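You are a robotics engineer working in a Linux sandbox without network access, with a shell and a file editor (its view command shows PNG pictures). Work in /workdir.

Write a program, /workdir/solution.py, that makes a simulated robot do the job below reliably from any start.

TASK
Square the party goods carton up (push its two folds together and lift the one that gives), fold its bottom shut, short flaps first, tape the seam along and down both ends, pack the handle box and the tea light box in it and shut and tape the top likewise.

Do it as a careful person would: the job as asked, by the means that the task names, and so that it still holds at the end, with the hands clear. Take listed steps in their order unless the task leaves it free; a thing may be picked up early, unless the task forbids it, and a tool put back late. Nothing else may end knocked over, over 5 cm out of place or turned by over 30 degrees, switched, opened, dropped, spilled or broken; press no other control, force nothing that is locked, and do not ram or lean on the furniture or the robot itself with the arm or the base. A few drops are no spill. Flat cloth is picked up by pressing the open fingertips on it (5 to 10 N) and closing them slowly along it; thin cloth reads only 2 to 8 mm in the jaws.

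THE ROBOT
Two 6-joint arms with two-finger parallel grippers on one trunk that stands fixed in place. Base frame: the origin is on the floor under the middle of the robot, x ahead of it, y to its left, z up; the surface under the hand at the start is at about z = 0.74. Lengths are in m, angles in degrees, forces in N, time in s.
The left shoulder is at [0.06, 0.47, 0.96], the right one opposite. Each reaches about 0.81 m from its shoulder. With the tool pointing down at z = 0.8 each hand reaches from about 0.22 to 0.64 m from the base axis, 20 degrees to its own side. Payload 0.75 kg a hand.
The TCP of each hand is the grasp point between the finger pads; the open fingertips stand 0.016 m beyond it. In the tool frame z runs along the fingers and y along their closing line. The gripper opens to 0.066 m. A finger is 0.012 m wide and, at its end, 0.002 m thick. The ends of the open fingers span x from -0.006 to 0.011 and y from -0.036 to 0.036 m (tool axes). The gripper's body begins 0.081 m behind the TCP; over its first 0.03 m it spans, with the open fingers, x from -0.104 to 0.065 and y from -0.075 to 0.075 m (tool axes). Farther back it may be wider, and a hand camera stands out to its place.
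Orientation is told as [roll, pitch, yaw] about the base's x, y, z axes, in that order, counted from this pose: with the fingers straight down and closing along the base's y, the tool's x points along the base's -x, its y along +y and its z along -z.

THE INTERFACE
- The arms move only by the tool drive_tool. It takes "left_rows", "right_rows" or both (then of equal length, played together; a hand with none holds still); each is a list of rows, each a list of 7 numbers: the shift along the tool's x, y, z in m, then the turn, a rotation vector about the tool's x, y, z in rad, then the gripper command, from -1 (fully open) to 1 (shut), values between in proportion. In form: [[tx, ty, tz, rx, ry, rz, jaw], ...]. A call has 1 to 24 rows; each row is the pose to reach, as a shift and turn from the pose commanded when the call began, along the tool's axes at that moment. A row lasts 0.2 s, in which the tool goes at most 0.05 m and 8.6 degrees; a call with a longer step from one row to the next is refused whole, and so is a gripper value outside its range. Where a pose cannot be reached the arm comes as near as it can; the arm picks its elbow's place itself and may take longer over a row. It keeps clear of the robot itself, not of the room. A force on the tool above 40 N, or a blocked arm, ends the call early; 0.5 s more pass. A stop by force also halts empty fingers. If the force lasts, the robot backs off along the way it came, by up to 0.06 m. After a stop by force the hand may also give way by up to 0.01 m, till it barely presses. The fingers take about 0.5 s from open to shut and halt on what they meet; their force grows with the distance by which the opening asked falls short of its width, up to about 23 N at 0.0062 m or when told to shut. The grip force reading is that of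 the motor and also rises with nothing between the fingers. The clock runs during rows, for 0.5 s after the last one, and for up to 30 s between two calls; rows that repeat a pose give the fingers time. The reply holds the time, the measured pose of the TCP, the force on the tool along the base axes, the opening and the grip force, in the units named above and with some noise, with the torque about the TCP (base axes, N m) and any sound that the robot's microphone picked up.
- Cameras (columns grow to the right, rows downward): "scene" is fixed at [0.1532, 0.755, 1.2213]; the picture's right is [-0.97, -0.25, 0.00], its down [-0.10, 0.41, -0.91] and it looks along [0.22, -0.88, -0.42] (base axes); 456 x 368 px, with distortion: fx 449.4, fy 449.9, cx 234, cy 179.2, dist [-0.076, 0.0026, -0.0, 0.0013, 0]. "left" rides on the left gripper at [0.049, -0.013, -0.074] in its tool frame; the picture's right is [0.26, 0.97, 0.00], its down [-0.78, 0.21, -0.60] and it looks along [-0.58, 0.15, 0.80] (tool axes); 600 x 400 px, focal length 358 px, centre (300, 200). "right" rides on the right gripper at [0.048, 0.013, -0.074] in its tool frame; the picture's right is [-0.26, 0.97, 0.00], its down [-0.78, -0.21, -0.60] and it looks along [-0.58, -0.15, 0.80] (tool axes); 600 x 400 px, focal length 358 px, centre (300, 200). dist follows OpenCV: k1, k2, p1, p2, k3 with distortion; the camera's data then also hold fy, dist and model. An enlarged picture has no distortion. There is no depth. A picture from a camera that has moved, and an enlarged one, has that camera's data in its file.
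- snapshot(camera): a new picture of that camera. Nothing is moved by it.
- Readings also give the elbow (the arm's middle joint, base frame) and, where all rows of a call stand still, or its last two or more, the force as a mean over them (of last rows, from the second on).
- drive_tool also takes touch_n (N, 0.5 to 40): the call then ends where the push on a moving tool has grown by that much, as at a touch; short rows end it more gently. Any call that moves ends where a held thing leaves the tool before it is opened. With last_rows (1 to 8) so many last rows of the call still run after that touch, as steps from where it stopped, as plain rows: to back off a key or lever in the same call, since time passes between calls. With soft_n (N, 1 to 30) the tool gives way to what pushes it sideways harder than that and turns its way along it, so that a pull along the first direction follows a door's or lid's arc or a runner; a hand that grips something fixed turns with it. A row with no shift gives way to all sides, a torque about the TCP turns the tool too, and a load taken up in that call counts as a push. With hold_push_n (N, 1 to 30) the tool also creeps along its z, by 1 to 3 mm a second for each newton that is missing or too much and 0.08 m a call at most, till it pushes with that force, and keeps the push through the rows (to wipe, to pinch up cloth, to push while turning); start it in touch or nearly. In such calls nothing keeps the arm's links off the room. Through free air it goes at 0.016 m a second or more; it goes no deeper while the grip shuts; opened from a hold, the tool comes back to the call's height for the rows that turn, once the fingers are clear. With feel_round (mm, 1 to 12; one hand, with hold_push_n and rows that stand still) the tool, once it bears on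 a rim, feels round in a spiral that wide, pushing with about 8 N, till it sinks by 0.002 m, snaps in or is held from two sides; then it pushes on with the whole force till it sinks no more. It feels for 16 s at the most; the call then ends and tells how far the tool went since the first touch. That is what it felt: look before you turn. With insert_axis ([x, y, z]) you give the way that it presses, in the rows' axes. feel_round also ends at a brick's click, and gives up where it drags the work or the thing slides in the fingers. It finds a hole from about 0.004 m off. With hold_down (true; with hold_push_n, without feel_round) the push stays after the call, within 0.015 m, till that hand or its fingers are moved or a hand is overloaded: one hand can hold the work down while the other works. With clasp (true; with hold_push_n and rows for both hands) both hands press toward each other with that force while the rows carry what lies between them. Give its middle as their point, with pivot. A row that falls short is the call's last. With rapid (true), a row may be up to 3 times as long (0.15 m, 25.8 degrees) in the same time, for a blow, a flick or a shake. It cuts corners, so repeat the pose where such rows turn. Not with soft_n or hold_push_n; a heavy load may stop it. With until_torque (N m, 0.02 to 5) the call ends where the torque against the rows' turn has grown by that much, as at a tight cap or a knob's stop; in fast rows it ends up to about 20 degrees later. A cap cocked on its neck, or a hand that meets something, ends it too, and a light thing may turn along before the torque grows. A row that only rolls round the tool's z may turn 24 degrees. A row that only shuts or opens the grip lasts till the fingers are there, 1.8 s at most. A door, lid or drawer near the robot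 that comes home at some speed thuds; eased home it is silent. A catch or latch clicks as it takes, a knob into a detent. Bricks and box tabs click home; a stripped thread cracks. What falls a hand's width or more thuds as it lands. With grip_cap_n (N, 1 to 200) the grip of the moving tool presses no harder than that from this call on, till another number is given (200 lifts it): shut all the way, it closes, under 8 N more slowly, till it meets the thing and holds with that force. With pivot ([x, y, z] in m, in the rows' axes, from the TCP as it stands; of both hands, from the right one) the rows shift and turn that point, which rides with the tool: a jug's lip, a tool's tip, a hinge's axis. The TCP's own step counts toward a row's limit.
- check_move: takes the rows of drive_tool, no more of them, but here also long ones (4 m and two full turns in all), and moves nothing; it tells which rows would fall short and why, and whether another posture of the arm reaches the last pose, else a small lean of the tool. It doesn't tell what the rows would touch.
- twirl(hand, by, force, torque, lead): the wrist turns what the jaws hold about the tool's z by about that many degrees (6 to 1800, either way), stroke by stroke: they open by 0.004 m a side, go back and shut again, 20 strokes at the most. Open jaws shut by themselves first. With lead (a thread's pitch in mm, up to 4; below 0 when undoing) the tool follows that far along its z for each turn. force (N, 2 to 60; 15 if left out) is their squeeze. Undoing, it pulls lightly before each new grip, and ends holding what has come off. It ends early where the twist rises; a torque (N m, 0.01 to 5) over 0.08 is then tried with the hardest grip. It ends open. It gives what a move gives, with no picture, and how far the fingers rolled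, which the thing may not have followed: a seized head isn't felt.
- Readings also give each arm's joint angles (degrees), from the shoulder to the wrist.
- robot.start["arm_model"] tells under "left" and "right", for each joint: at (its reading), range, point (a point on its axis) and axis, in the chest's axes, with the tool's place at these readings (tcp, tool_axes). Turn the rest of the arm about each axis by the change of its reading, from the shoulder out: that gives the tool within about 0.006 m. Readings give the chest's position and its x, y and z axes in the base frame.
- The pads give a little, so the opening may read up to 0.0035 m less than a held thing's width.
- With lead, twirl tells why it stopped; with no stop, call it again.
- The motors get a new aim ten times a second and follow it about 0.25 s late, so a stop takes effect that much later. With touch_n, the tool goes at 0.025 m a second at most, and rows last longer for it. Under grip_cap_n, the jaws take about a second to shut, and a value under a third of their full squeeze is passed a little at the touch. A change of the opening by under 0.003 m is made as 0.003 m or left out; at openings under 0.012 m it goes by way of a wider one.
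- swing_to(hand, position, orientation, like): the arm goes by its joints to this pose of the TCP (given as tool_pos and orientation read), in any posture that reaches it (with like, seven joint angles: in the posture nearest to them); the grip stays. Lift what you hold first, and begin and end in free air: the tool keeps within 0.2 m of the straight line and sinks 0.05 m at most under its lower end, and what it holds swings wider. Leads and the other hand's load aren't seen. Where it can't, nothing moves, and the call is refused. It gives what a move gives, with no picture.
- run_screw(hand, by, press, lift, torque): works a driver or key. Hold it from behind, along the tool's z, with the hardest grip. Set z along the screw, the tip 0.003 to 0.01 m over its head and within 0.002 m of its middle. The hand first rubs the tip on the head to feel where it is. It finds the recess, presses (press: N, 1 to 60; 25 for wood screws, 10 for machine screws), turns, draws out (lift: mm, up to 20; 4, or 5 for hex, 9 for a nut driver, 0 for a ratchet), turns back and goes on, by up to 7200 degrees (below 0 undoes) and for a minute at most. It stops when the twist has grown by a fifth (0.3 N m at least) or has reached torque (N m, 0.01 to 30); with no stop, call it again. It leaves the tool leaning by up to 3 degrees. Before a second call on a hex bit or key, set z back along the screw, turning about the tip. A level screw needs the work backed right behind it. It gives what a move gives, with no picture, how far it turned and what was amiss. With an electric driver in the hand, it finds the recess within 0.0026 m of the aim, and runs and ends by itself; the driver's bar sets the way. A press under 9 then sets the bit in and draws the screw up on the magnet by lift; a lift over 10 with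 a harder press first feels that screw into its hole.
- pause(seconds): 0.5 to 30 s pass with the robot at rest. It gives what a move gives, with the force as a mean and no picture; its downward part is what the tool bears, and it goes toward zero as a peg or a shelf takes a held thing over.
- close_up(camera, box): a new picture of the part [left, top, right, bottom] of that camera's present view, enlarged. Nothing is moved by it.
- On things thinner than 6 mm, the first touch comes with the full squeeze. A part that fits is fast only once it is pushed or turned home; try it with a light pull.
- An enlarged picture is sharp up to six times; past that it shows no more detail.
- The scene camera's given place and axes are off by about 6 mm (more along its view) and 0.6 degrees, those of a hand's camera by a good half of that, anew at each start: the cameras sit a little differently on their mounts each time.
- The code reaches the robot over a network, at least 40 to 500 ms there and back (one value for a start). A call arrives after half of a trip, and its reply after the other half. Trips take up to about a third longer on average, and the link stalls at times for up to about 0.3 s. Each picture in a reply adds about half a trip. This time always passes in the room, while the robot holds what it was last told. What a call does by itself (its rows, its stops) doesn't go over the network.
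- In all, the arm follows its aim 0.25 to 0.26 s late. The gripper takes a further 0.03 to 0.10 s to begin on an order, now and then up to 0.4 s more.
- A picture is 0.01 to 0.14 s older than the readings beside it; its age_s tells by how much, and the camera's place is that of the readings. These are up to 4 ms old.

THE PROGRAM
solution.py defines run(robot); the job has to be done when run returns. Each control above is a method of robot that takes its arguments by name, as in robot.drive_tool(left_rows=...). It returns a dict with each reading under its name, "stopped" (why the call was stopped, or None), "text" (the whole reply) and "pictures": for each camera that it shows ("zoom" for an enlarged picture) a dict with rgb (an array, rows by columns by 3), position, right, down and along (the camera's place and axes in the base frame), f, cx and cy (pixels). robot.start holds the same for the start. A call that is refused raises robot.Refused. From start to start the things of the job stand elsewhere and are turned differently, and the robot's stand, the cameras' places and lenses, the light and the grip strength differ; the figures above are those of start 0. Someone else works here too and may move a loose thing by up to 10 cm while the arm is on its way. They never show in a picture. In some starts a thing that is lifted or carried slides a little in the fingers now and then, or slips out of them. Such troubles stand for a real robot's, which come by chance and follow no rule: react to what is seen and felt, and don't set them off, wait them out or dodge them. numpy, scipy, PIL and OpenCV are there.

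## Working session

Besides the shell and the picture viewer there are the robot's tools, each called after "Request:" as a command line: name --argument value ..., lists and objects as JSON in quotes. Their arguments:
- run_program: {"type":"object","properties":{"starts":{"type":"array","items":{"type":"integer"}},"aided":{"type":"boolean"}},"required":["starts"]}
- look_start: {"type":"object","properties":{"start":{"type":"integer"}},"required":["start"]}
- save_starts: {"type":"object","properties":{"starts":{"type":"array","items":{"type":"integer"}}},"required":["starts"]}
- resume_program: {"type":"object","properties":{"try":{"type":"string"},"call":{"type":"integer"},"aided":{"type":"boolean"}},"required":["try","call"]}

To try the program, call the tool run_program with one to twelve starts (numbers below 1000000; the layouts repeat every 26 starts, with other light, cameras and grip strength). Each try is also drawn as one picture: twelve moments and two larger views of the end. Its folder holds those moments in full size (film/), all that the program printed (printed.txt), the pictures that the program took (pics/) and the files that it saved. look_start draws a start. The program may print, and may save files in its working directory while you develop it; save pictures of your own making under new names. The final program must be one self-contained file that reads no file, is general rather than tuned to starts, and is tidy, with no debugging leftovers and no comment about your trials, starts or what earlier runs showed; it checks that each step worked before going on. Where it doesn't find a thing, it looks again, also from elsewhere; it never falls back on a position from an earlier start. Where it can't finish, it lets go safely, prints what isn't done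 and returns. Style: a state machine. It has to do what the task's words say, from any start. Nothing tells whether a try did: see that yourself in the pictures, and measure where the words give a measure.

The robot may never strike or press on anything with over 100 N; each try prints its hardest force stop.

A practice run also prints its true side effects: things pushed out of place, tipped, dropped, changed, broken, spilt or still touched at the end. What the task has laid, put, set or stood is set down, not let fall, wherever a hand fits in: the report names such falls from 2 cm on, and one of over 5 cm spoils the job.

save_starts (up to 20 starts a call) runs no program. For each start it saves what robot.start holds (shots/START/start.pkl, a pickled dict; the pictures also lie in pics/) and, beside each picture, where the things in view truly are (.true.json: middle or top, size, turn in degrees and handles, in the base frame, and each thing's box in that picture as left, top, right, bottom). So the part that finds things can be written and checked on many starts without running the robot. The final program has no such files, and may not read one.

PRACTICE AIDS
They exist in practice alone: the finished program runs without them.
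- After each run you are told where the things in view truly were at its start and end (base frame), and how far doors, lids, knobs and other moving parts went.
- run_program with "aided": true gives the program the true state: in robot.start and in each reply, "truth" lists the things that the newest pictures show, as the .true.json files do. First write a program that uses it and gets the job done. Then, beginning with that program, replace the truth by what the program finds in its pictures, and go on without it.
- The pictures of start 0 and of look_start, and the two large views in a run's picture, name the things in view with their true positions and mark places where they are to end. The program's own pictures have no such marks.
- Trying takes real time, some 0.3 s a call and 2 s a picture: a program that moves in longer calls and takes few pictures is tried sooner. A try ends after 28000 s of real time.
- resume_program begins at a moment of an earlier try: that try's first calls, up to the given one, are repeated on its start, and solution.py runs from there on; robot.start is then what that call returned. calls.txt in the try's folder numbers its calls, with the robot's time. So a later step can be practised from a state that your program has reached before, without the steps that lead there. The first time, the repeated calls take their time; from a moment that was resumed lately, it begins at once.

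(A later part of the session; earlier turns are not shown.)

```bash
cd /workdir; ls; wc -l src/*.py; cat src/e_gun.py
```

```text
__pycache__
build.py
chroma.py
dev.py
dry.py
dry2.py
j2.py
job.py
lay.py
lib.py
looks.py
mont.py
pics
runs
shots
solution.py
src
start0
strip.py
sub.py
t.py
view
vt.py
vt1.py
vt2.py
vt3.py
   362 src/a_base.py
   529 src/b_eyes.py
   343 src/c_hands.py
   156 src/d_boxes.py
   299 src/e_gun.py
   356 src/f_job.py
   180 src/z_dev.py
    22 src/zz_exp.py
  2247 total


# ---------------------------------------------------------------------------- handling the tape gun

GUN_NOSE = 0.235
ROLLER_IN_HAND = vec(0.10, 0.036, 0.21)
NEAR_LEAN = 57
LIGHT_GRIP, BACK = 9, 45


def holds_gun(arms):
    return 0.018 < arms.width("right") < 0.03


def check_gun(arms):
    if not holds_gun(arms):
        raise Dropped("the tape gun is not in the hand")


class GunWork:
    """The moves that the right hand makes with the tape gun."""

    def __init__(self, arms, eyes):
        self.arms, self.eyes = arms, eyes
        self.lying = None

    @staticmethod
    def on_arc(gun, angle, rise=0.0, jaw=SHUT):
        """The hand at the handle while the gun is tipped up by angle about its nose."""
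        along = GUN_NOSE * (1 - cosd(angle)) - GUN_GRIP[2] * sind(angle)
        z = GUN_NOSE * sind(angle) + GUN_GRIP[2] * cosd(angle)
        return Pose(gun.point(GUN_GRIP[0] + along, GUN_GRIP[1], TABLE + z + rise),
                    leaning(gun.yaw + 180, angle / 3, 180), jaw)

    def grip_handle(self, gun):
        """Grips the lying gun's handle lightly; returns where the gun lies and the correction of the hand's aim."""
        arms = self.arms
        arms.swing(right=self.on_arc(gun, 0, 0.16, OPEN))
        for _ in range(3):
            arms.move(right=self.on_arc(gun, 0, 0.09, OPEN))
            trim = arms.settle(right=self.on_arc(gun, 0, 0.09, OPEN))["right"]
            before, gun = gun, self.eyes.gun_below(gun)
            if before.distance(gun) < 0.015:
                break
        arms.move(right=[shifted(self.on_arc(gun, 0, rise, OPEN), trim) for rise in (0.05, -0.005)], step=0.015)
        arms.grip("right", SHUT, hold=6, grip_cap_n=LIGHT_GRIP)
        self.lying = gun
        check_gun(arms)
        return gun, trim

    def take(self, gun):
        """Lifts the handle till the gun has swung down in the light grip, and lowers it a little to set the angle."""
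        arms = self.arms
        gun, trim = self.grip_handle(gun)
        path = [self.on_arc(gun, angle, 0.006) for angle in range(5, 61, 5)]
        path += [self.on_arc(gun, angle, 0.006)._replace(R=path[-1].R) for angle in range(55, BACK - 1, -5)]
        arms.move(right=[shifted(pose, trim) for pose in path], step=0.015, hold=0)
        arms.grip("right", SHUT, grip_cap_n=200)
        arms.move(right=shifted(self.on_arc(gun, 60, 0.07), vec(-0.03, 0, 0)), step=0.02, turn=4)
        check_gun(arms)
        return gun

    def put_back(self, gun, roller):
        """Sets the gun's nose on the table and lowers the handle; roller tells how the gun hangs in the hand."""
        arms = self.arms
        steep = float(np.clip(0.75 * (90 - math.degrees(math.atan2(roller[0], roller[2]))), 30, 62))
        slide = np.clip(math.hypot(roller[0], roller[2]) - (GUN_ROLLER - GUN_GRIP)[0], -0.03, 0.03)
        gun = Place(*gun.point(-slide)[:2], gun.yaw)
        arms.move(right=shifted(self.on_arc(gun, steep, 0.07), vec(-0.03, 0, 0)), step=0.025, turn=5)
        check_gun(arms)
        arms.move(right=self.on_arc(gun, steep, 0.0), step=0.015, hold=0)
        arms.move(right=[self.on_arc(gun, angle, 0.002) for angle in np.linspace(steep, 0, 10)[1:-1]]
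                  + [self.on_arc(gun, 0, -0.002)], step=0.015, hold=2, grip_cap_n=LIGHT_GRIP)
        self.let_go(gun)

    def let_go(self, gun):
        self.arms.grip("right", OPEN, grip_cap_n=200)
        self.arms.move(right=self.on_arc(gun, 0, 0.14, OPEN), step=0.025)

    def lay_down(self):
        """Lays the gun, if it is in the hand, where it was just taken."""
        if holds_gun(self.arms):
            self.put_back(self.lying, ROLLER_IN_HAND)

    def slide(self, gun, goal):
        """Slides the lying gun to goal by its handle."""
        gun, trim = self.grip_handle(gun)
        self.arms.grip("right", SHUT, grip_cap_n=200)
        self.arms.move(right=[shifted(self.on_arc(gun.toward(goal, share), 0, 0.002), trim)
                              for share in np.linspace(0, 1, 6)], step=0.012, turn=4)
        self.let_go(goal)

    def carry_out(self):
        self.arms.move(right=CARRY, step=0.025, turn=5)
        self.arms.swing(right=SKEWED, step=0.025, turn=6)
        self.arms.grip("right", SHUT)

    def carry_back(self):
        self.arms.move(right=SKEWED, step=0.025, turn=5)
        self.arms.swing(right=CARRY, step=0.025, turn=6)


CARRY = Pose(vec(0.31, -0.50, 1.14), leaning(180, 10, 180), SHUT)
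SKEWED = Pose(vec(0.33, -0.36, 1.21), leaning(167, 20, -90) @ rot_y(-26), SHUT)


class Taping:
    """One run of the held gun up the far wall, along the seam and down the near wall.

    A stage is the roller's aim along the seam, its height over the top, and the lean of the gun toward the near end.
    The tape is heard to rip off its roll as it sticks, some three times on the way over a wall.
    """

    def __init__(self, arms, eyes, carton, end, rips):
        self.arms, self.eyes, self.carton, self.end, self.rips = arms, eyes, carton, end, rips
        self.roller, self.trim, self.drift = ROLLER_IN_HAND, np.zeros(3), np.zeros(2)
        self.along = self.first = self.depth = self.edge = 0.0
        self.part, self.misses = "far", 0

    def pose(self, along, z, lean):
        """The hand's pose that has the gun hanging in the seam's plane at a stage."""
        skew = math.degrees(math.atan2(self.roller[0], self.roller[2]))
        offset = math.degrees(math.asin(unit(self.roller)[1]))
        for more in range(16):
            axes = leaning(self.carton.yaw, lean + offset + more, -90) @ rot_y(-skew)
            pose = Pose(self.carton.point(*(vec(along, 0, TOP[self.end] + z) + self.trim)) - axes @ self.roller, axes, SHUT)
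            if stretch("right", pose) < 0.596:
                break
        return pose

    def read(self):
        """Where the arm's readings put the roller, in the carton's frame."""
        hand = self.arms.pose("right")
        return self.carton.local(hand.p + hand.R @ self.roller - TOP[self.end] * UP)

    def where(self):
        return self.read()[:2] + self.drift

    def go(self, along, z, lean):
        """Goes to a stage and returns the torque that pries the gun up."""
        self.arms.move(right=self.pose(along, z, lean), step=0.01)
        self.rips[self.part] += "rip" in self.arms.listen()
        check_gun(self.arms)
        return self.arms.torque("right") @ heading(self.carton.yaw + 90)

    def line_up(self):
        """Brings the roller over the far end of the seam and measures where it is in the hand."""
        arms, hover = self.arms, vec(-0.165, 0, 0.032)
        arms.move(right=self.pose(-0.15, 0.06, 25), step=0.025, turn=5)
        for swing in (0, 12, -12, 0, 24, -24):
            arms.move(right=self.pose(hover[0], hover[2], 15), step=0.015, hold=2)
            check_gun(arms)
            hand, lag, before = arms.pose("right"), hover + self.trim - self.read(), self.roller
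            try:
                seen = self.eyes.roller(self.carton, self.end, self.roller)
            except Unseen:
                self.roller, self.trim = rot_y(swing) @ ROLLER_IN_HAND, 0.01 * UP
                continue
            self.roller, self.trim = (seen - hand.p) @ hand.R, lag * (0.5, 1, 0.5)
            if np.linalg.norm(self.roller - before) < 0.012:
                return
        raise Trouble("the roller is not found over the seam")

    def watch(self, find):
        """Learns from the left hand's picture how far the roller has drifted from the readings."""
        try:
            seen = find(self.carton, self.end, self.where()[0])
        except Unseen:
            self.misses += 1
            if self.misses > 2:
                raise
            return
        self.drift, self.misses = self.drift + np.clip(seen - self.where(), (-0.012, -0.03), (0.012, 0.03)), 0
        if abs(self.drift[1]) > 0.05:
            raise Trouble("the gun has slipped in the hand")

    def wall(self, part, roll):
        """Rolls over a wall, and again to either side till the tape was heard to stick there."""
        self.part = part
        for shift in (0, 0.011, -0.011, 0.022, -0.022):
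            roll(shift)
            if self.rips[part] >= 3 or (self.rips[part] == 2 and shift < 0):
                break

    def up_far_wall(self, shift):
        """Rolls up the wall and on till the roller is felt to pass its edge, which tells the top's height.

        Down the wall the gun has to hang plumb, or its plate is in the way. The wrist has play, so the
        roller only presses once the hand aims well into the carton, and then the arm gives sideways.
        """
        wall = -HALF_LENGTH - ROLLER_RADIUS
        self.go(wall - 0.03, 0.025, 11)
        self.go(wall - 0.02, -0.054, 3)
        self.watch(self.eyes.roller_ahead)
        free, self.along = self.trim[1] + shift - self.where()[1], wall + 0.034
        self.trim[1] = free - 0.013
        for z, lean in ((-0.054, -5), (-0.038, -3), (-0.022, 0), (-0.009, 3)):
            for _ in range(4):
                torque = self.go(self.along, z, lean)
                self.watch(lambda carton, end, _: self.eyes.roller_ahead(carton, end, wall) * (0, 1) + self.where() * (1, 0))
                off = self.where()[1] - shift
                self.trim[1] -= np.clip(0.8 * off, -0.012, 0.012)
                self.along = min(self.along + np.clip(0.012 * (0.8 - torque), -0.008, 0.008), wall + 0.08)
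                if torque > 0.45 and abs(off) < 0.008:
                    break
        for z in np.arange(0.001, 0.045, 0.007):
            if self.go(self.along, z, 6 + 200 * z) < 0.2 and self.along - self.read()[0] < 0.014:
                self.trim[1:] = free - shift, self.trim[2] + z - ROLLER_RADIUS
                return
        raise Trouble("the roller does not pass the far wall's edge")

    def over_far_edge(self):
        """Tapes the first of the seam, as far as the left hand leaves room."""
        self.part, self.depth = "top", 0.004
        self.first = self.along = self.along - 0.018
        self.go(self.along, ROLLER_RADIUS + 0.002, 12)
        self.watch(self.eyes.roller_ahead)
        self.set_down(self.along)
        self.roll_till(lambda: self.along > self.first + 0.06, self.eyes.roller_ahead)
        self.drift[0] = -0.018

    def on_top(self):
        lean = float(np.interp(self.along, (-0.08, -0.04, 0.1), (17, 19, NEAR_LEAN)))
        return self.along, ROLLER_RADIUS - 0.02 - 0.0008 * (lean - 19) - self.depth, lean

    def set_down(self, along):
        """Lifts the roller, which does not shift sideways while it presses, and sets it down on the seam."""
        self.along, off = along, self.where()[1]
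        lean = self.on_top()[2]
        self.go(along, ROLLER_RADIUS + 0.008, lean)
        self.trim[1] -= off
        self.go(along, ROLLER_RADIUS + 0.006, lean)
        self.go(along + 0.012, ROLLER_RADIUS - 0.008, lean)
        self.along += 0.028

    def roll_till(self, arrived, find=None):
        """Rolls along the top, with the torque showing a firm press and the roller on the seam."""
        for _ in range(24):
            torque = self.go(*self.on_top())
            self.depth = min(self.depth + np.clip(0.012 * (0.9 - torque), -0.008, 0.008), 0.035)
            if find:
                self.watch(find)
            if self.along - self.read()[0] > 0.036:
                self.first += 0.012
                self.set_down(max(self.first, self.along - 0.03))
            elif abs(self.where()[1]) > 0.01:
                self.set_down(max(self.first, self.along - 0.05))
            else:
                self.trim[1] -= 0.5 * self.where()[1]
                if torque > 0.45 and arrived():
                    return
                self.along += 0.017 * (torque > 0.45)
        raise Trouble("the roller does not get along the seam")

    def roll_to(self, goal, find=None):
        self.along += 0.017
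        self.roll_till(lambda: self.where()[0] > goal, find)

    def off_near_edge(self):
        """Rolls on till the gun drops off the near edge."""
        self.edge = 0.03
        for _ in range(10):
            self.along += 0.008
            if self.go(*self.on_top()) < -0.1:
                return
        raise Trouble("the roller does not come to the carton's near edge")

    def meets_near_wall(self, shift):
        """Moves in gently, so that the carton stays; tells whether the roller met the wall or passed over its edge."""
        self.go(self.along, self.edge, NEAR_LEAN)
        self.trim[1] -= self.where()[1] - 0.008 - shift
        for along in self.along - np.arange(0.012, 0.095, 0.007):
            torque = self.go(along, self.edge, NEAR_LEAN)
            if self.read()[0] - along > 0.015 or torque > 0:
                return torque < 0
        return False

    def down_near_wall(self, shift):
        """Feels for the wall's edge from above, since the gun may hang low in the wrist's play, and rolls down."""
        while not self.meets_near_wall(shift):
            self.edge -= 0.012
            if self.edge < -0.045:
                raise Trouble("the roller does not meet the near wall")
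        wall = self.read()[0]
        for z in np.maximum(self.edge - 0.012 * np.arange(7), -0.075):
            self.go(max(self.read()[0], wall - 0.014) - 0.026, z, NEAR_LEAN)
        self.go(self.along, z, NEAR_LEAN)

    def cut(self):
        """Draws the gun away till the tape breaks on its blade."""
        self.go(0.19, 0.07, 46)
        self.arms.move(right=self.pose(0.05, 0.1, 36), step=0.025, turn=5)

    def withdraw(self):
        """Takes the gun off the carton from wherever it is."""
        hand, (along, _, z) = self.arms.pose("right", SHUT), self.read()
        aside = shifted(hand, (z < 0.01) * math.copysign(0.03, along) * heading(self.carton.yaw))
        path = [drawn_in("right", pose) for pose in (aside, shifted(aside, max(0, 0.07 - z) * UP))]
        self.arms.move(right=[pose for pose in path if posture("right", pose) is not None] + [SKEWED], step=0.015, turn=5)
```

```bash
cd /workdir; cat src/a_base.py; cat src/f_job.py
```

```text
"""Erects the party goods carton, tapes its bottom, packs the two boxes and tapes its top.

The job is a state machine (see Job): each state looks, acts, checks its result and names the
next state. Lengths are in m, angles in degrees, forces in N, all in the robot's base frame.
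"""
import contextlib
import copy
import itertools
import math
from collections import Counter, namedtuple

import cv2
import numpy as np
from scipy import ndimage
from scipy.spatial.transform import Rotation

TABLE = 0.74
HANDS = ("left", "right")
SIDE = {"left": 1.0, "right": -1.0}

# The carton: outer half sizes, wall height, flap length, and the flat blank about its front wall.
HALF_LENGTH, HALF_WIDTH, WALL, FLAP, BOARD = 0.1235, 0.0885, 0.121, 0.085, 0.0035
FOLDS = {"left": 0.12, "right": -0.29}
RIM_INVERTED = TABLE + FLAP + WALL
RIM_UPRIGHT = TABLE + 2 * BOARD + WALL
RIM = {"bottom": RIM_INVERTED, "top": RIM_UPRIGHT}
TOP = {end: rim + BOARD for end, rim in RIM.items()}
BOX_SIZES = {"handle box": (0.15, 0.055, 0.038), "tea light box": (0.125, 0.045, 0.036)}
BOX_COLOURS = {"handle box": "purple", "tea light box": "orange"}

# The tape gun as it lies, from the middle of its roll and the table: where it is gripped, and its roller.
GUN_GRIP, GUN_ROLLER = np.array([-0.118, -0.0265, 0.029]), np.array([0.105, -0.06, 0.029])
ROLLER_RADIUS, ROLLER_END, TAPE_WIDTH = 0.012, 0.027, 0.048


class Trouble(Exception):
    """A step did not work out."""


class Unseen(Trouble):
    """A thing is not in the pictures where it was looked for."""


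class Dropped(Trouble):
    """What the hand held has left it."""


# ---------------------------------------------------------------------------- geometry

def vec(*values):
    return np.array(values, float)


UP = vec(0, 0, 1)


def sind(angle):
    return math.sin(math.radians(angle))


def cosd(angle):
    return math.cos(math.radians(angle))


def wrap(angle, period=360):
    return (angle + period / 2) % period - period / 2


def unit(v):
    return np.asarray(v, float) / np.linalg.norm(v)


def heading(azimuth):
    return vec(cosd(azimuth), sind(azimuth), 0)


def azimuth_of(v):
    return math.degrees(math.atan2(v[1], v[0]))


def rot_x(angle):
    c, s = cosd(angle), sind(angle)
    return np.array([[1, 0, 0], [0, c, -s], [0, s, c]])


def rot_y(angle):
    c, s = cosd(angle), sind(angle)
    return np.array([[c, 0, s], [0, 1, 0], [-s, 0, c]])


def rot_z(angle):
    c, s = cosd(angle), sind(angle)
    return np.array([[c, -s, 0], [s, c, 0], [0, 0, 1]])


def rotvec(matrix):
    return Rotation.from_matrix(matrix).as_rotvec()


def turned(vector):
    return Rotation.from_rotvec(vector).as_matrix()


class Place(namedtuple("Place", "x y yaw")):
    """Where a thing stands on the table."""

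    def point(self, along=0.0, across=0.0, z=0.0):
        return vec(self.x, self.y, 0) + rot_z(self.yaw) @ vec(along, across, z)

    def local(self, point):
        return (point - self.point()) @ rot_z(self.yaw)

    def distance(self, other):
        return math.hypot(self.x - other.x, self.y - other.y)

    def toward(self, other, share):
        return Place(*(a + (b - a) * share for a, b in zip(self, other)))

    def corners(self, length, width):
        return np.array([self.point(a * length / 2, b * width / 2)
                         for a, b in ((1, 1), (-1, 1), (-1, -1), (1, -1))])


# ---------------------------------------------------------------------------- the arms

Pose = namedtuple("Pose", "p R jaw")
OPEN, SHUT = -1.0, 1.0
TIP = vec(0.003, 0, 0.016)
TOOL_DOWN = np.diag([-1.0, 1.0, -1.0])
SHOULDER = {"left": vec(0.06, 0.47, 0.96), "right": vec(0.06, -0.47, 0.96)}
UPPER_ARM, FOREARM, HAND = math.hypot(0.3, 0.06), 0.3, 0.1997
ELBOW_OFFSET = math.degrees(math.atan2(0.06, 0.3))
WRIST_TO_TOOL = np.array([[0, 0, 1.0], [0, 1, 0], [-1, 0, 0]])
JOINT_LOW, JOINT_HIGH = vec(-175, -104, 2, -175, -105, -175), vec(175, 70, 178, 175, 126, 175)
STIFFNESS = vec(85, 240, 350, 140, 600, 20)


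def jaw_for(width):
    return float(np.clip(1 - 2 * width / 0.066, OPEN, SHUT))


def leaning(azimuth, tilt, roll=0):
    """Tool axes with the wrist leaning by tilt toward azimuth and the closing line level.

    With roll 0 the hand's camera is on the lower side, with roll 180 on the upper side.
    """
    return rot_z(azimuth + 180) @ rot_y(-tilt) @ TOOL_DOWN @ rot_z(roll)


def tip_at(point, axes, jaw):
    return Pose(point - axes @ TIP, axes, jaw)


def shifted(pose, shift):
    return pose._replace(p=pose.p + shift)


RESTING = {hand: Pose(vec(0.30, 0.30 * SIDE[hand], 1.20), leaning(100 * SIDE[hand], 18), OPEN) for hand in HANDS}


def forward(hand, q):
    """The tool's place and axes at the joint angles q."""
    side = -SIDE[hand]
    base = rot_z(side * q[0])
    forearm = base @ rot_y(q[1] + q[2] - 90)
    wrist = SHOULDER[hand] + base @ rot_y(q[1] + ELBOW_OFFSET) @ UP * UPPER_ARM + forearm[:, 0] * FOREARM
    axes = forearm @ rot_x(side * q[3]) @ rot_y(q[4]) @ rot_x(side * q[5]) @ WRIST_TO_TOOL
    return wrist + axes[:, 2] * HAND, axes


def stretch(hand, pose):
    """How far the wrist is from the shoulder."""
    return np.linalg.norm(pose.p - pose.R[:, 2] * HAND - SHOULDER[hand])


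def posture(hand, pose, margin=0.0):
    """The joint angles for a pose, with the wrist bent forward, or None where it is out of reach."""
    side, reach = -SIDE[hand], stretch(hand, pose)
    if not 0.1 < reach < UPPER_ARM + FOREARM - 1e-4:
        return None
    wrist = pose.p - pose.R[:, 2] * HAND - SHOULDER[hand]
    at_shoulder = math.acos((UPPER_ARM ** 2 + reach ** 2 - FOREARM ** 2) / (2 * UPPER_ARM * reach))
    at_elbow = math.acos((UPPER_ARM ** 2 + FOREARM ** 2 - reach ** 2) / (2 * UPPER_ARM * FOREARM))
    swing = azimuth_of(wrist)
    lift = math.degrees(math.atan2(math.hypot(*wrist[:2]), wrist[2]) - at_shoulder) - ELBOW_OFFSET
    bend = 180 - math.degrees(at_elbow) + ELBOW_OFFSET
    m = (rot_z(swing) @ rot_y(lift + bend - 90)).T @ pose.R @ WRIST_TO_TOOL.T
    q = vec(side * swing, lift, bend, side * math.degrees(math.atan2(m[1, 0], -m[2, 0])),
            math.degrees(math.acos(np.clip(m[0, 0], -1, 1))), side * math.degrees(math.atan2(m[0, 1], m[0, 2])))
    return q if min((q - JOINT_LOW).min(), (JOINT_HIGH - q).min()) >= margin else None


def within_reach(hand, *poses):
    """Whether the arm takes all these poses with something to spare."""
    postures = [posture(hand, pose, 4) for pose in poses]
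    return (all(q is not None and q[4] > 12 for q in postures)
            and all(stretch(hand, pose) < 0.596 for pose in poses)
            and all(np.abs(a - b).max() < 120 for a, b in zip(postures, postures[1:])))


def drawn_in(hand, pose):
    """The pose, brought level toward the shoulder as far as is needed to reach it."""
    toward = unit((SHOULDER[hand] - pose.p) * (1, 1, 0))
    poses = [shifted(pose, distance * toward) for distance in np.arange(0, 0.15, 0.005)]
    return next((near for near in poses if stretch(hand, near) < 0.598), poses[-1])


def viewpoint(hand, target, azimuth, distance):
    """A pose from which the hand's camera sees target between the open fingers, as nearly as asked as may be."""
    sight = unit(vec(-0.47, 0.12 * SIDE[hand], 0.88))
    camera = vec(0.049, -0.013 * SIDE[hand], -0.074)
    for turn, nearer, tilt in itertools.product((0, -15, 15, -30, 30), (0, 0.05, 0.1),
                                                (15, 20, 25, 30, 35, 40, 45, 10, 5, 0)):
        axes = leaning((azimuth + turn) * SIDE[hand], tilt)
        pose = Pose(target - axes @ ((distance - nearer) * sight + camera), axes, OPEN)
        if pose.p[0] > 0.22 and abs(pose.p[1]) < 0.6 and pose.p[2] > 1.02 and within_reach(hand, pose):
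            return pose
    return RESTING[hand]


def pushing(hand, pose, force, point=TIP):
    """The command at which the soft joints keep the hand at pose while its point exerts force."""
    q = posture(hand, pose, -10)
    if q is None:
        raise Trouble(f"the {hand} hand cannot reach where it has to push")

    def place(angles):
        p, axes = forward(hand, angles)
        return p + axes @ point

    jacobian = np.array([place(q + 0.01 * e) - place(q) for e in np.eye(6)]) / math.radians(0.01)
    return Pose(*forward(hand, q + np.degrees(jacobian @ force / STIFFNESS)), pose.jaw)


class Arms:
    """Drives the hands through poses in the base frame and keeps the latest readings."""

    def __init__(self, robot):
        self.robot = robot
        self.readings = robot.start
        self.heard = ""
        self.command = {hand: self.pose(hand, OPEN) for hand in HANDS}

    def call(self, tool, **arguments):
        try:
            reply = getattr(self.robot, tool)(**arguments)
        except self.robot.Refused as refusal:
            raise Trouble(f"the robot refused: {refusal}") from refusal
        if "left_tool_pos" in reply:
            self.readings = reply
        self.heard += " ".join(line for line in reply["text"].splitlines() if line.startswith("heard"))
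        return reply

    def listen(self):
        """The sounds since the last time of asking."""
        heard, self.heard = self.heard, ""
        return heard

    def pose(self, hand, jaw=None):
        turn = Rotation.from_euler("xyz", self.readings[hand + "_orientation"], degrees=True)
        return Pose(vec(*self.readings[hand + "_tool_pos"]), turn.as_matrix() @ TOOL_DOWN, jaw)

    def tip(self, hand):
        pose = self.pose(hand)
        return pose.p + pose.R @ TIP

    def width(self, hand):
        return self.readings[hand + "_width"]

    def force(self, hand):
        return vec(*self.readings[hand + "_wrist_force"])

    def torque(self, hand):
        return vec(*self.readings[hand + "_ft_torque"])

    def move(self, left=None, right=None, step=0.035, turn=7.0, hold=1, **options):
        """Goes in straight lines through a pose, or a list of poses, for each hand that is given."""
        paths = {hand: path if isinstance(path, list) else [path]
                 for hand, path in zip(HANDS, (left, right)) if path is not None}
        rows = {hand: [self.command[hand]] for hand in paths}
        for index in range(max(len(path) for path in paths.values())):
            legs = {}
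            for hand, path in paths.items():
                start, goal = rows[hand][-1], path[min(index, len(path) - 1)]
                legs[hand] = start, goal, rotvec(start.R.T @ goal.R)
            count = max(max(np.linalg.norm(goal.p - start.p) / step, math.degrees(np.linalg.norm(arc)) / turn)
                        for start, goal, arc in legs.values())
            count = max(1, math.ceil(count - 1e-6))
            for hand, (start, goal, arc) in legs.items():
                rows[hand] += [Pose(start.p + (goal.p - start.p) * share, start.R @ turned(arc * share), goal.jaw)
                               for share in np.arange(1, count + 1) / count]
        rows = {hand: poses[1:] + poses[-1:] * hold for hand, poses in rows.items()}
        for hand, poses in rows.items():
            if posture(hand, poses[-1]) is None:
                raise Trouble(f"the {hand} hand cannot reach {poses[-1].p.round(3)}")
        for first in range(0, len(next(iter(rows.values()))), 24):
            self.drive({hand: poses[first:first + 24] for hand, poses in rows.items()}, options)

    def drive(self, rows, options):
        arguments = dict(options)
        for hand, poses in rows.items():
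            p, axes, _ = self.command[hand]
            arguments[hand + "_rows"] = [
                [float(v) for v in (*((pose.p - p) @ axes), *rotvec(axes.T @ pose.R), pose.jaw)] for pose in poses]
        reply = self.call("drive_tool", **arguments)
        stop = reply["stopped"] or next((line for line in reply["text"].splitlines() if "out of reach" in line), None)
        for hand, poses in rows.items():
            self.command[hand] = self.pose(hand, poses[-1].jaw) if stop else poses[-1]
        if stop:
            raise (Dropped if "left the tool" in stop else Trouble)(stop.split(";")[0])

    def both(self, path_of, **options):
        self.move(**{hand: path_of(hand) for hand in HANDS}, **options)

    def swing(self, left=None, right=None, step=0.035, turn=7.0):
        """Goes by the joints to a pose for each hand that is given."""
        goals = {hand: goal for hand, goal in zip(HANDS, (left, right)) if goal is not None}
        ends = {}
        for hand, goal in goals.items():
            start, end = posture(hand, self.command[hand], -10), posture(hand, goal)
            if start is None:
                start = np.delete(self.readings[hand + "_joint angles"], 2)
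            if end is None:
                raise Trouble(f"the {hand} hand cannot reach {goal.p.round(3)}")
            ends[hand] = start, end
        for count in itertools.count(2):
            paths = {hand: [Pose(*forward(hand, start + (end - start) * share), goals[hand].jaw)
                            for share in np.linspace(0, 1, count + 1)] for hand, (start, end) in ends.items()}
            if all(np.linalg.norm(b.p - a.p) < step and math.degrees(np.linalg.norm(rotvec(a.R.T @ b.R))) < turn
                   for path in paths.values() for a, b in zip(path, path[1:])):
                break
        self.move(**{hand: path[1:] for hand, path in paths.items()}, step=step, turn=turn)

    def settle(self, axes=(1, 1, 1), tolerance=0.0015, **goals):
        """Corrects the commands till the hands read where they should; returns the corrections."""
        for _ in range(4):
            errors = {hand: (goal.p - self.pose(hand).p) * axes for hand, goal in goals.items()}
            if all(np.abs(error).max() < tolerance for error in errors.values()):
                break
            self.move(**{hand: shifted(self.command[hand], np.clip(error, -0.012, 0.012))
                         for hand, error in errors.items()})
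        return {hand: self.command[hand].p - goal.p for hand, goal in goals.items()}

    def grip(self, hand, jaw, hold=3, **options):
        self.move(**{hand: self.command[hand]._replace(jaw=jaw)}, hold=hold, **options)

    def retreat(self, hands=HANDS):
        """Lets go, draws the hands back along their fingers and lifts them clear of everything on the table."""
        for hand in hands:
            if self.width(hand) < 0.064 and self.width(hand) > 0.001:
                self.grip(hand, OPEN, grip_cap_n=200)
        for rise in (0.0, 0.1, 0.2, 0.3):
            goals = {}
            for hand in hands:
                pose = self.pose(hand, self.command[hand].jaw)
                back = shifted(pose, min(0.1, 1.08 - pose.p[2]) * UP if rise else -0.04 * pose.R[:, 2])
                back = drawn_in(hand, back)
                if pose.p[2] < 1.05 and posture(hand, back) is not None:
                    goals[hand] = back
            if goals:
                self.move(**goals, step=0.02)
        self.swing(**{hand: RESTING[hand] for hand in hands})


# ---------------------------------------------------------------------------- the job
< truncated lines 366-391 >
...er(), Counter()
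        self.rips = {end: Counter() for end in RIM}
        self.state = self.failed = "survey"

    def run(self):
        while self.state:
            self.step()
        missing = [step for step in STEPS if step not in self.done]
        print("Not done: " + "; ".join(missing) if missing else "The carton is packed, shut and taped.")

    def step(self):
        state = self.state
        self.visits[self.end, state] += 1
        if self.visited(state) > (MOST_TROUBLES if state == "recover" else MOST_VISITS):
            self.state = "give_up"
            return
        try:
            self.state = getattr(self, state)()
        except Trouble as trouble:
            print(f"{state}: {trouble}")
            self.failed = self.failed if state == "recover" else state
            self.state = None if state == "give_up" else "recover"

    def visited(self, state):
        return self.visits[self.end, state]

    def to_pack(self):
        return [name for name in BOX_SIZES if "pack the " + name not in self.done]

    # ------------------------------------------------------------------------ looking

    def see(self, target, find, hands=HANDS, azimuth=100):
        """Turns the hands' cameras on target and calls find; where that fails, looks from elsewhere."""
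        for turn, distance, shift in LOOKS:
            self.arms.swing(**{hand: viewpoint(hand, target + shift, azimuth + turn, distance) for hand in hands})
            try:
                return find()
            except Unseen as unseen:
                last = unseen
        raise last

    def see_gun(self):
        self.gun = self.see(self.gun.point(-0.03, z=TABLE) if self.gun else GUN_AREA, self.eyes.gun, ("right",), -125)
        return self.gun

    def see_box(self, name):
        self.boxes.update(self.see(self.boxes[name].point(z=TABLE),
                                   lambda: self.eyes.boxes([name], ("left", "scene")), ("left",)))
        return self.boxes[name]

    def see_lying(self):
        target = self.carton.point(-0.05, z=TABLE + 0.04) if self.carton else BLANK_AREA
        self.carton, opening = self.see(target, lambda: self.eyes.lying(flat=not self.visited("square_up")))
        return opening

    def see_standing(self, *stages, hands=HANDS):
        seen = self.see(self.carton.point(z=RIM[self.end] - 0.06),
                        lambda: self.eyes.standing(self.carton, self.end, stages, hands + ("scene",)), hands)
        self.carton = seen.place
        return seen

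    # ------------------------------------------------------------------------ making ready

    def survey(self):
        self.gun_home = self.see_gun()
        self.blank_goal = Place(0.39, max(-0.09, self.gun.y + 0.503), 90)
        return "make_room"

    def make_room(self):
        """Moves each box that lies in the way, or where it cannot be taken for packing, to the left."""
        self.boxes = self.see(BOX_AREA, lambda: self.eyes.boxes(BOX_SIZES))
        for name in sorted(self.boxes, key=lambda name: self.boxes[name].x):
            room = self.outline(name)[:, 1].min() - self.blank_goal.y
            least, doubt = (0.235, 0) if name in self.parked else (0.26, DOUBT)
            if room < least or not packing_grasp(name, self.boxes[name], doubt):
                self.park(name)
                return "make_room"
        return "place_blank"

    def outline(self, name):
        return self.boxes[name].corners(*BOX_SIZES[name][:2])

    def park(self, name):
        place, others = self.boxes[name], [self.outline(other) for other in self.to_pack() if other != name]
        slots = [Place(x, self.blank_goal.y + y, 0) for y in (0.305, 0.345, 0.385)
                 for x in (0.365, 0.55, 0.34, 0.58, 0.61, 0.46)]
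        slots = [slot._replace(yaw=turn) for slot in slots for turn in (0, 180) if packing_grasp(name, slot, DOUBT)
                 and all(gap_between(slot.corners(*BOX_SIZES[name][:2]), other) > 0.03 for other in others)]
        for doubt, grasp in itertools.product((DOUBT, 0), ANY_GRASP):
            level = grasp._replace(roll=0, skew=0)
            if can_grasp(name, place, grasp, doubt):
                for slot in (slot for slot in slots if can_grasp(name, slot, level)):
                    print("park", name, place, grasp, slot)
                    self.box_work.pick(name, place, grasp)
                    self.box_work.put(slot, level)
                    self.boxes[name] = slot
                    self.parked.add(name)
                    return
        raise Trouble(f"the {name} cannot be moved out of the way")

    def place_blank(self):
        """Slides the flat carton to where both hands reach its folds."""
        goal = self.blank_goal
        if self.see_lying() > 45:
            return "stand_up"
        if self.carton.distance(goal) < 0.02 and abs(self.carton.yaw - goal.yaw) < 7:
            return "square_up"
        if self.work.drag(self.carton, goal, {"left": 0.07, "right": -0.2}):
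            self.carton = goal
            return "place_blank"
        nearer = Place(min(self.carton.x, goal.x), goal.y, self.carton.yaw)
        if self.work.drag(self.carton, nearer, {"right": BLANK_MIDDLE}):
            self.carton = nearer
            return "place_blank"
        raise Trouble("the flat carton is out of reach")

    # ------------------------------------------------------------------------ shaping the carton

    def square_up(self):
        self.work.raise_fold(self.carton, OPENINGS[(self.visited("square_up") - 1) % len(OPENINGS)])
        return "stand_up"

    def stand_up(self):
        """Rolls the opened carton off its side, so that it stands with its bottom up."""
        opening = self.see_lying()
        if opening < 45:
            return "place_blank"
        self.done.add("square the carton up")
        middle = Place(*self.carton.point(-HALF_WIDTH * cosd(opening))[:2], self.carton.yaw)
        self.work.roll(middle, WORK["bottom"], STAND_UP)
        self.carton = WORK["bottom"]
        return "check_standing"

    def check_standing(self):
        stands = self.see(self.carton.point(z=TABLE + 0.1), lambda: self.eyes.stands(self.carton))
        return "break_short_flaps" if stands else "stand_up"

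    def break_creases(self, flaps, goal):
        """Bends a pair of flaps in and notes whether they were felt to give."""
        fresh = not self.bends[self.end, flaps.wall] and self.visits[self.end, "missed"] < 2
        self.visits[self.end, "missed"] += fresh
        gave = self.work.break_creases(flaps, self.carton, goal, RIM[self.end], fresh)
        self.visits[self.end, "missed"] = 0
        self.bends[self.end, flaps.wall] += 2 if gave else 1
        self.carton = goal

    def broken(self, flaps, angle):
        """Whether flaps that are seen to lean in by angle are past their first resistance."""
        return self.bends[self.end, flaps.wall] >= (2 if angle > 10 else 4)

    def break_short_flaps(self):
        """Gets the carton square, to where both hands work on it, and its short flaps past their first resistance."""
        seen = self.see_standing(UPRIGHT, *[BROKEN] * (self.visited("break_short_flaps") > 1))
        if self.broken(SHORT_FLAPS, seen.short_flaps[1]):
            return "crease_short_flaps"
        self.break_creases(SHORT_FLAPS, WORK[self.end])
        return "break_short_flaps"

    def crease_short_flaps(self):
        self.work.crease_short_flaps(self.carton, RIM[self.end])
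        self.bends[self.end, "down"] += 1
        return "check_short_flaps"

    def check_short_flaps(self):
        """The short flaps have to be seen to stay down, or to have been felt twice against their walls."""
        self.carton, down = self.see(self.carton.point(z=RIM[self.end] - 0.06),
                                     lambda: self.eyes.short_flaps(self.carton, self.end))
        return "turn_for_taping" if self.bends[self.end, "down"] >= (1 if down else 2) else "crease_short_flaps"

    def steer_to(self, goal, seen, within):
        """Takes the carton to goal, by a long flap while these stand up; tells whether it was there already."""
        if seen.place.distance(goal) < within and abs(seen.place.yaw - goal.yaw) < 400 * within:
            return True
        if self.bends[self.end, LONG_FLAPS.wall]:
            self.work.roll(seen.place, goal, CARRY_LEVEL[self.end])
        else:
            self.work.steer(seen.place, goal, RIM[self.end])
        self.carton = goal
        return False

    def turn_for_taping(self):
        """Turns the seam's line toward the robot and takes the long flaps past their first resistance."""
        seen = self.see_standing(CREASED, *[AJAR, SPRUNG] * (self.bends[self.end, LONG_FLAPS.wall] > 0),
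                                 *[CLOSED] * bool(self.rips[self.end]))
        if not self.steer_to(TAPING[self.end], seen, 0.04 if self.rips[self.end] else 0.025):
            return "turn_for_taping"
        if self.broken(LONG_FLAPS, min(seen.long_flaps)):
            return "fold_long_flaps"
        self.break_creases(LONG_FLAPS, TAPING[self.end])
        return "turn_for_taping"

    def fold_long_flaps(self):
        self.work.shut_long_flaps(self.carton, RIM[self.end])
        if min(self.see_standing(CLOSED, SPRUNG, hands=("right",)).long_flaps) < 70:
            raise Trouble("a long flap has escaped the hand")
        self.done.add(f"fold the {self.end} shut")
        return "take_gun"

    # ------------------------------------------------------------------------ taping

    def take_gun(self):
        """The gun's home is where it was found, or where someone else has since moved it."""
        self.gun = self.gun_work.take(self.see_gun())
        if self.taping is None or ("put the tape gun back" in self.done and self.gun.distance(self.gun_home) > 0.05):
            self.gun_home = self.gun
        self.done.discard("put the tape gun back")
        self.taping = Taping(self.arms, self.eyes, self.carton, self.end, self.rips[self.end])
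        self.gun_work.carry_out()
        return "tape_far_end"

    def tape_far_end(self):
        """Tapes up the far wall and on to the seam, till the tape holds the flaps for the left hand."""
        taping = self.taping
        taping.line_up()
        taping.wall("far", taping.up_far_wall)
        taping.over_far_edge()
        if not taping.rips["top"]:
            raise Trouble("the tape has not stuck on the seam")
        return "tape_seam"

    def tape_seam(self):
        self.work.lift_left()
        self.work.watch_from_left(self.carton, TOP[self.end])
        self.taping.watch(self.eyes.roller_on_top)
        self.taping.roll_to(0.025, self.eyes.roller_on_top)
        self.work.steady(self.carton, TOP[self.end])
        self.taping.roll_to(0.085)
        return "tape_near_end"

    def tape_near_end(self):
        self.taping.off_near_edge()
        self.taping.wall("near", self.taping.down_near_wall)
        self.taping.cut()
        self.work.lift_left()
        return "return_gun"

    def return_gun(self):
        self.gun_work.carry_back()
        self.gun_work.put_back(self.gun_home, self.taping.roller)
        self.gun = self.gun_home
        return "check_gun_home"

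    def check_gun_home(self):
        gun = self.see_gun()
        if gun.distance(self.gun_home) < 0.04 and abs(gun.yaw - self.gun_home.yaw) < 22:
            self.done.add("put the tape gun back")
        elif self.visited("check_gun_home") < MOST_PASSES + self.visited("check_tape"):
            self.gun_work.slide(gun, self.gun_home)
            return "check_gun_home"
        return "check_tape"

    def check_tape(self):
        """The flaps have to lie flat, the seam has to look taped, and the tape must have been heard on both walls."""
        rips, flat = self.rips[self.end], min(self.see_standing(CLOSED, SPRUNG).long_flaps) > 70
        print("rips", dict(rips))
        if flat and min(rips["far"], rips["near"]) >= 2:
            self.work.watch_from_left(self.carton, TOP[self.end])
            if self.eyes.bare_seam(self.carton, self.end) < 0.008:
                self.done.add(f"tape the {self.end}")
        if not flat:
            self.done.discard(f"fold the {self.end} shut")
        if f"tape the {self.end}" not in self.done and self.visited("check_tape") < MOST_PASSES:
            return "turn_for_taping"
        return "turn_over" if flat and self.end == "bottom" else None

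    # ------------------------------------------------------------------------ packing

    def turn_over(self):
        self.work.roll(self.see_standing(CLOSED, SPRUNG).place, TURNED_OVER, TURN_OVER)
        self.carton, self.end = TURNED_OVER, "top"
        return "turn_back"

    def turn_back(self):
        return "pack" if self.steer_to(WORK["top"], self.see_standing(UPRIGHT), 0.015) else "turn_back"

    def pack(self):
        name = self.to_pack()[0]
        carton, place = self.see_standing(UPRIGHT).place, self.see_box(name)
        grasp = packing_grasp(name, place, DOUBT) or packing_grasp(name, place)
        if not grasp:
            self.park(name)
            return "pack"
        self.box_work.pick(name, place, grasp)
        self.box_work.pack(carton, PACKING_LEAN if len(self.to_pack()) == 2 else -PACKING_LEAN)
        return "check_packed"

    def check_packed(self):
        name = self.to_pack()[0]
        self.box_work.look_into(self.carton)
        if self.eyes.packed(name, self.carton):
            self.done.add("pack the " + name)
        return "pack" if self.to_pack() else "break_short_flaps"

    # ------------------------------------------------------------------------ when something goes wrong

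    def free_hands(self):
        """Sets down what the hands hold, but for a gun that is already over the carton, and lifts them clear."""
        self.box_work.set_down()
        if self.failed == "take_gun":
            self.gun_work.lay_down()
        if self.failed not in GUN_STATES or not holds_gun(self.arms):
            self.arms.retreat(("right",) if self.failed == "take_gun" else HANDS)
        elif self.failed != "return_gun":
            self.taping.withdraw()
            self.arms.retreat(("left",))

    def recover(self):
        """Frees the hands and names the state that takes the failed one up again."""
        self.free_hands()
        if self.failed in GUN_STATES:
            return "return_gun" if holds_gun(self.arms) else "check_gun_home"
        return RESUMING.get(self.failed, self.failed)

    def give_up(self):
        self.free_hands()
        if self.failed in GUN_STATES and holds_gun(self.arms):
            self.return_gun()
        self.arms.retreat()
        return None


GUN_STATES = ("tape_far_end", "tape_seam", "tape_near_end", "return_gun")
RESUMING = {"square_up": "place_blank", "stand_up": "check_standing", "crease_short_flaps": "check_short_flaps",
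            "fold_long_flaps": "turn_for_taping", "pack": "check_packed"}


def run(robot):
    Job(robot).run()
```

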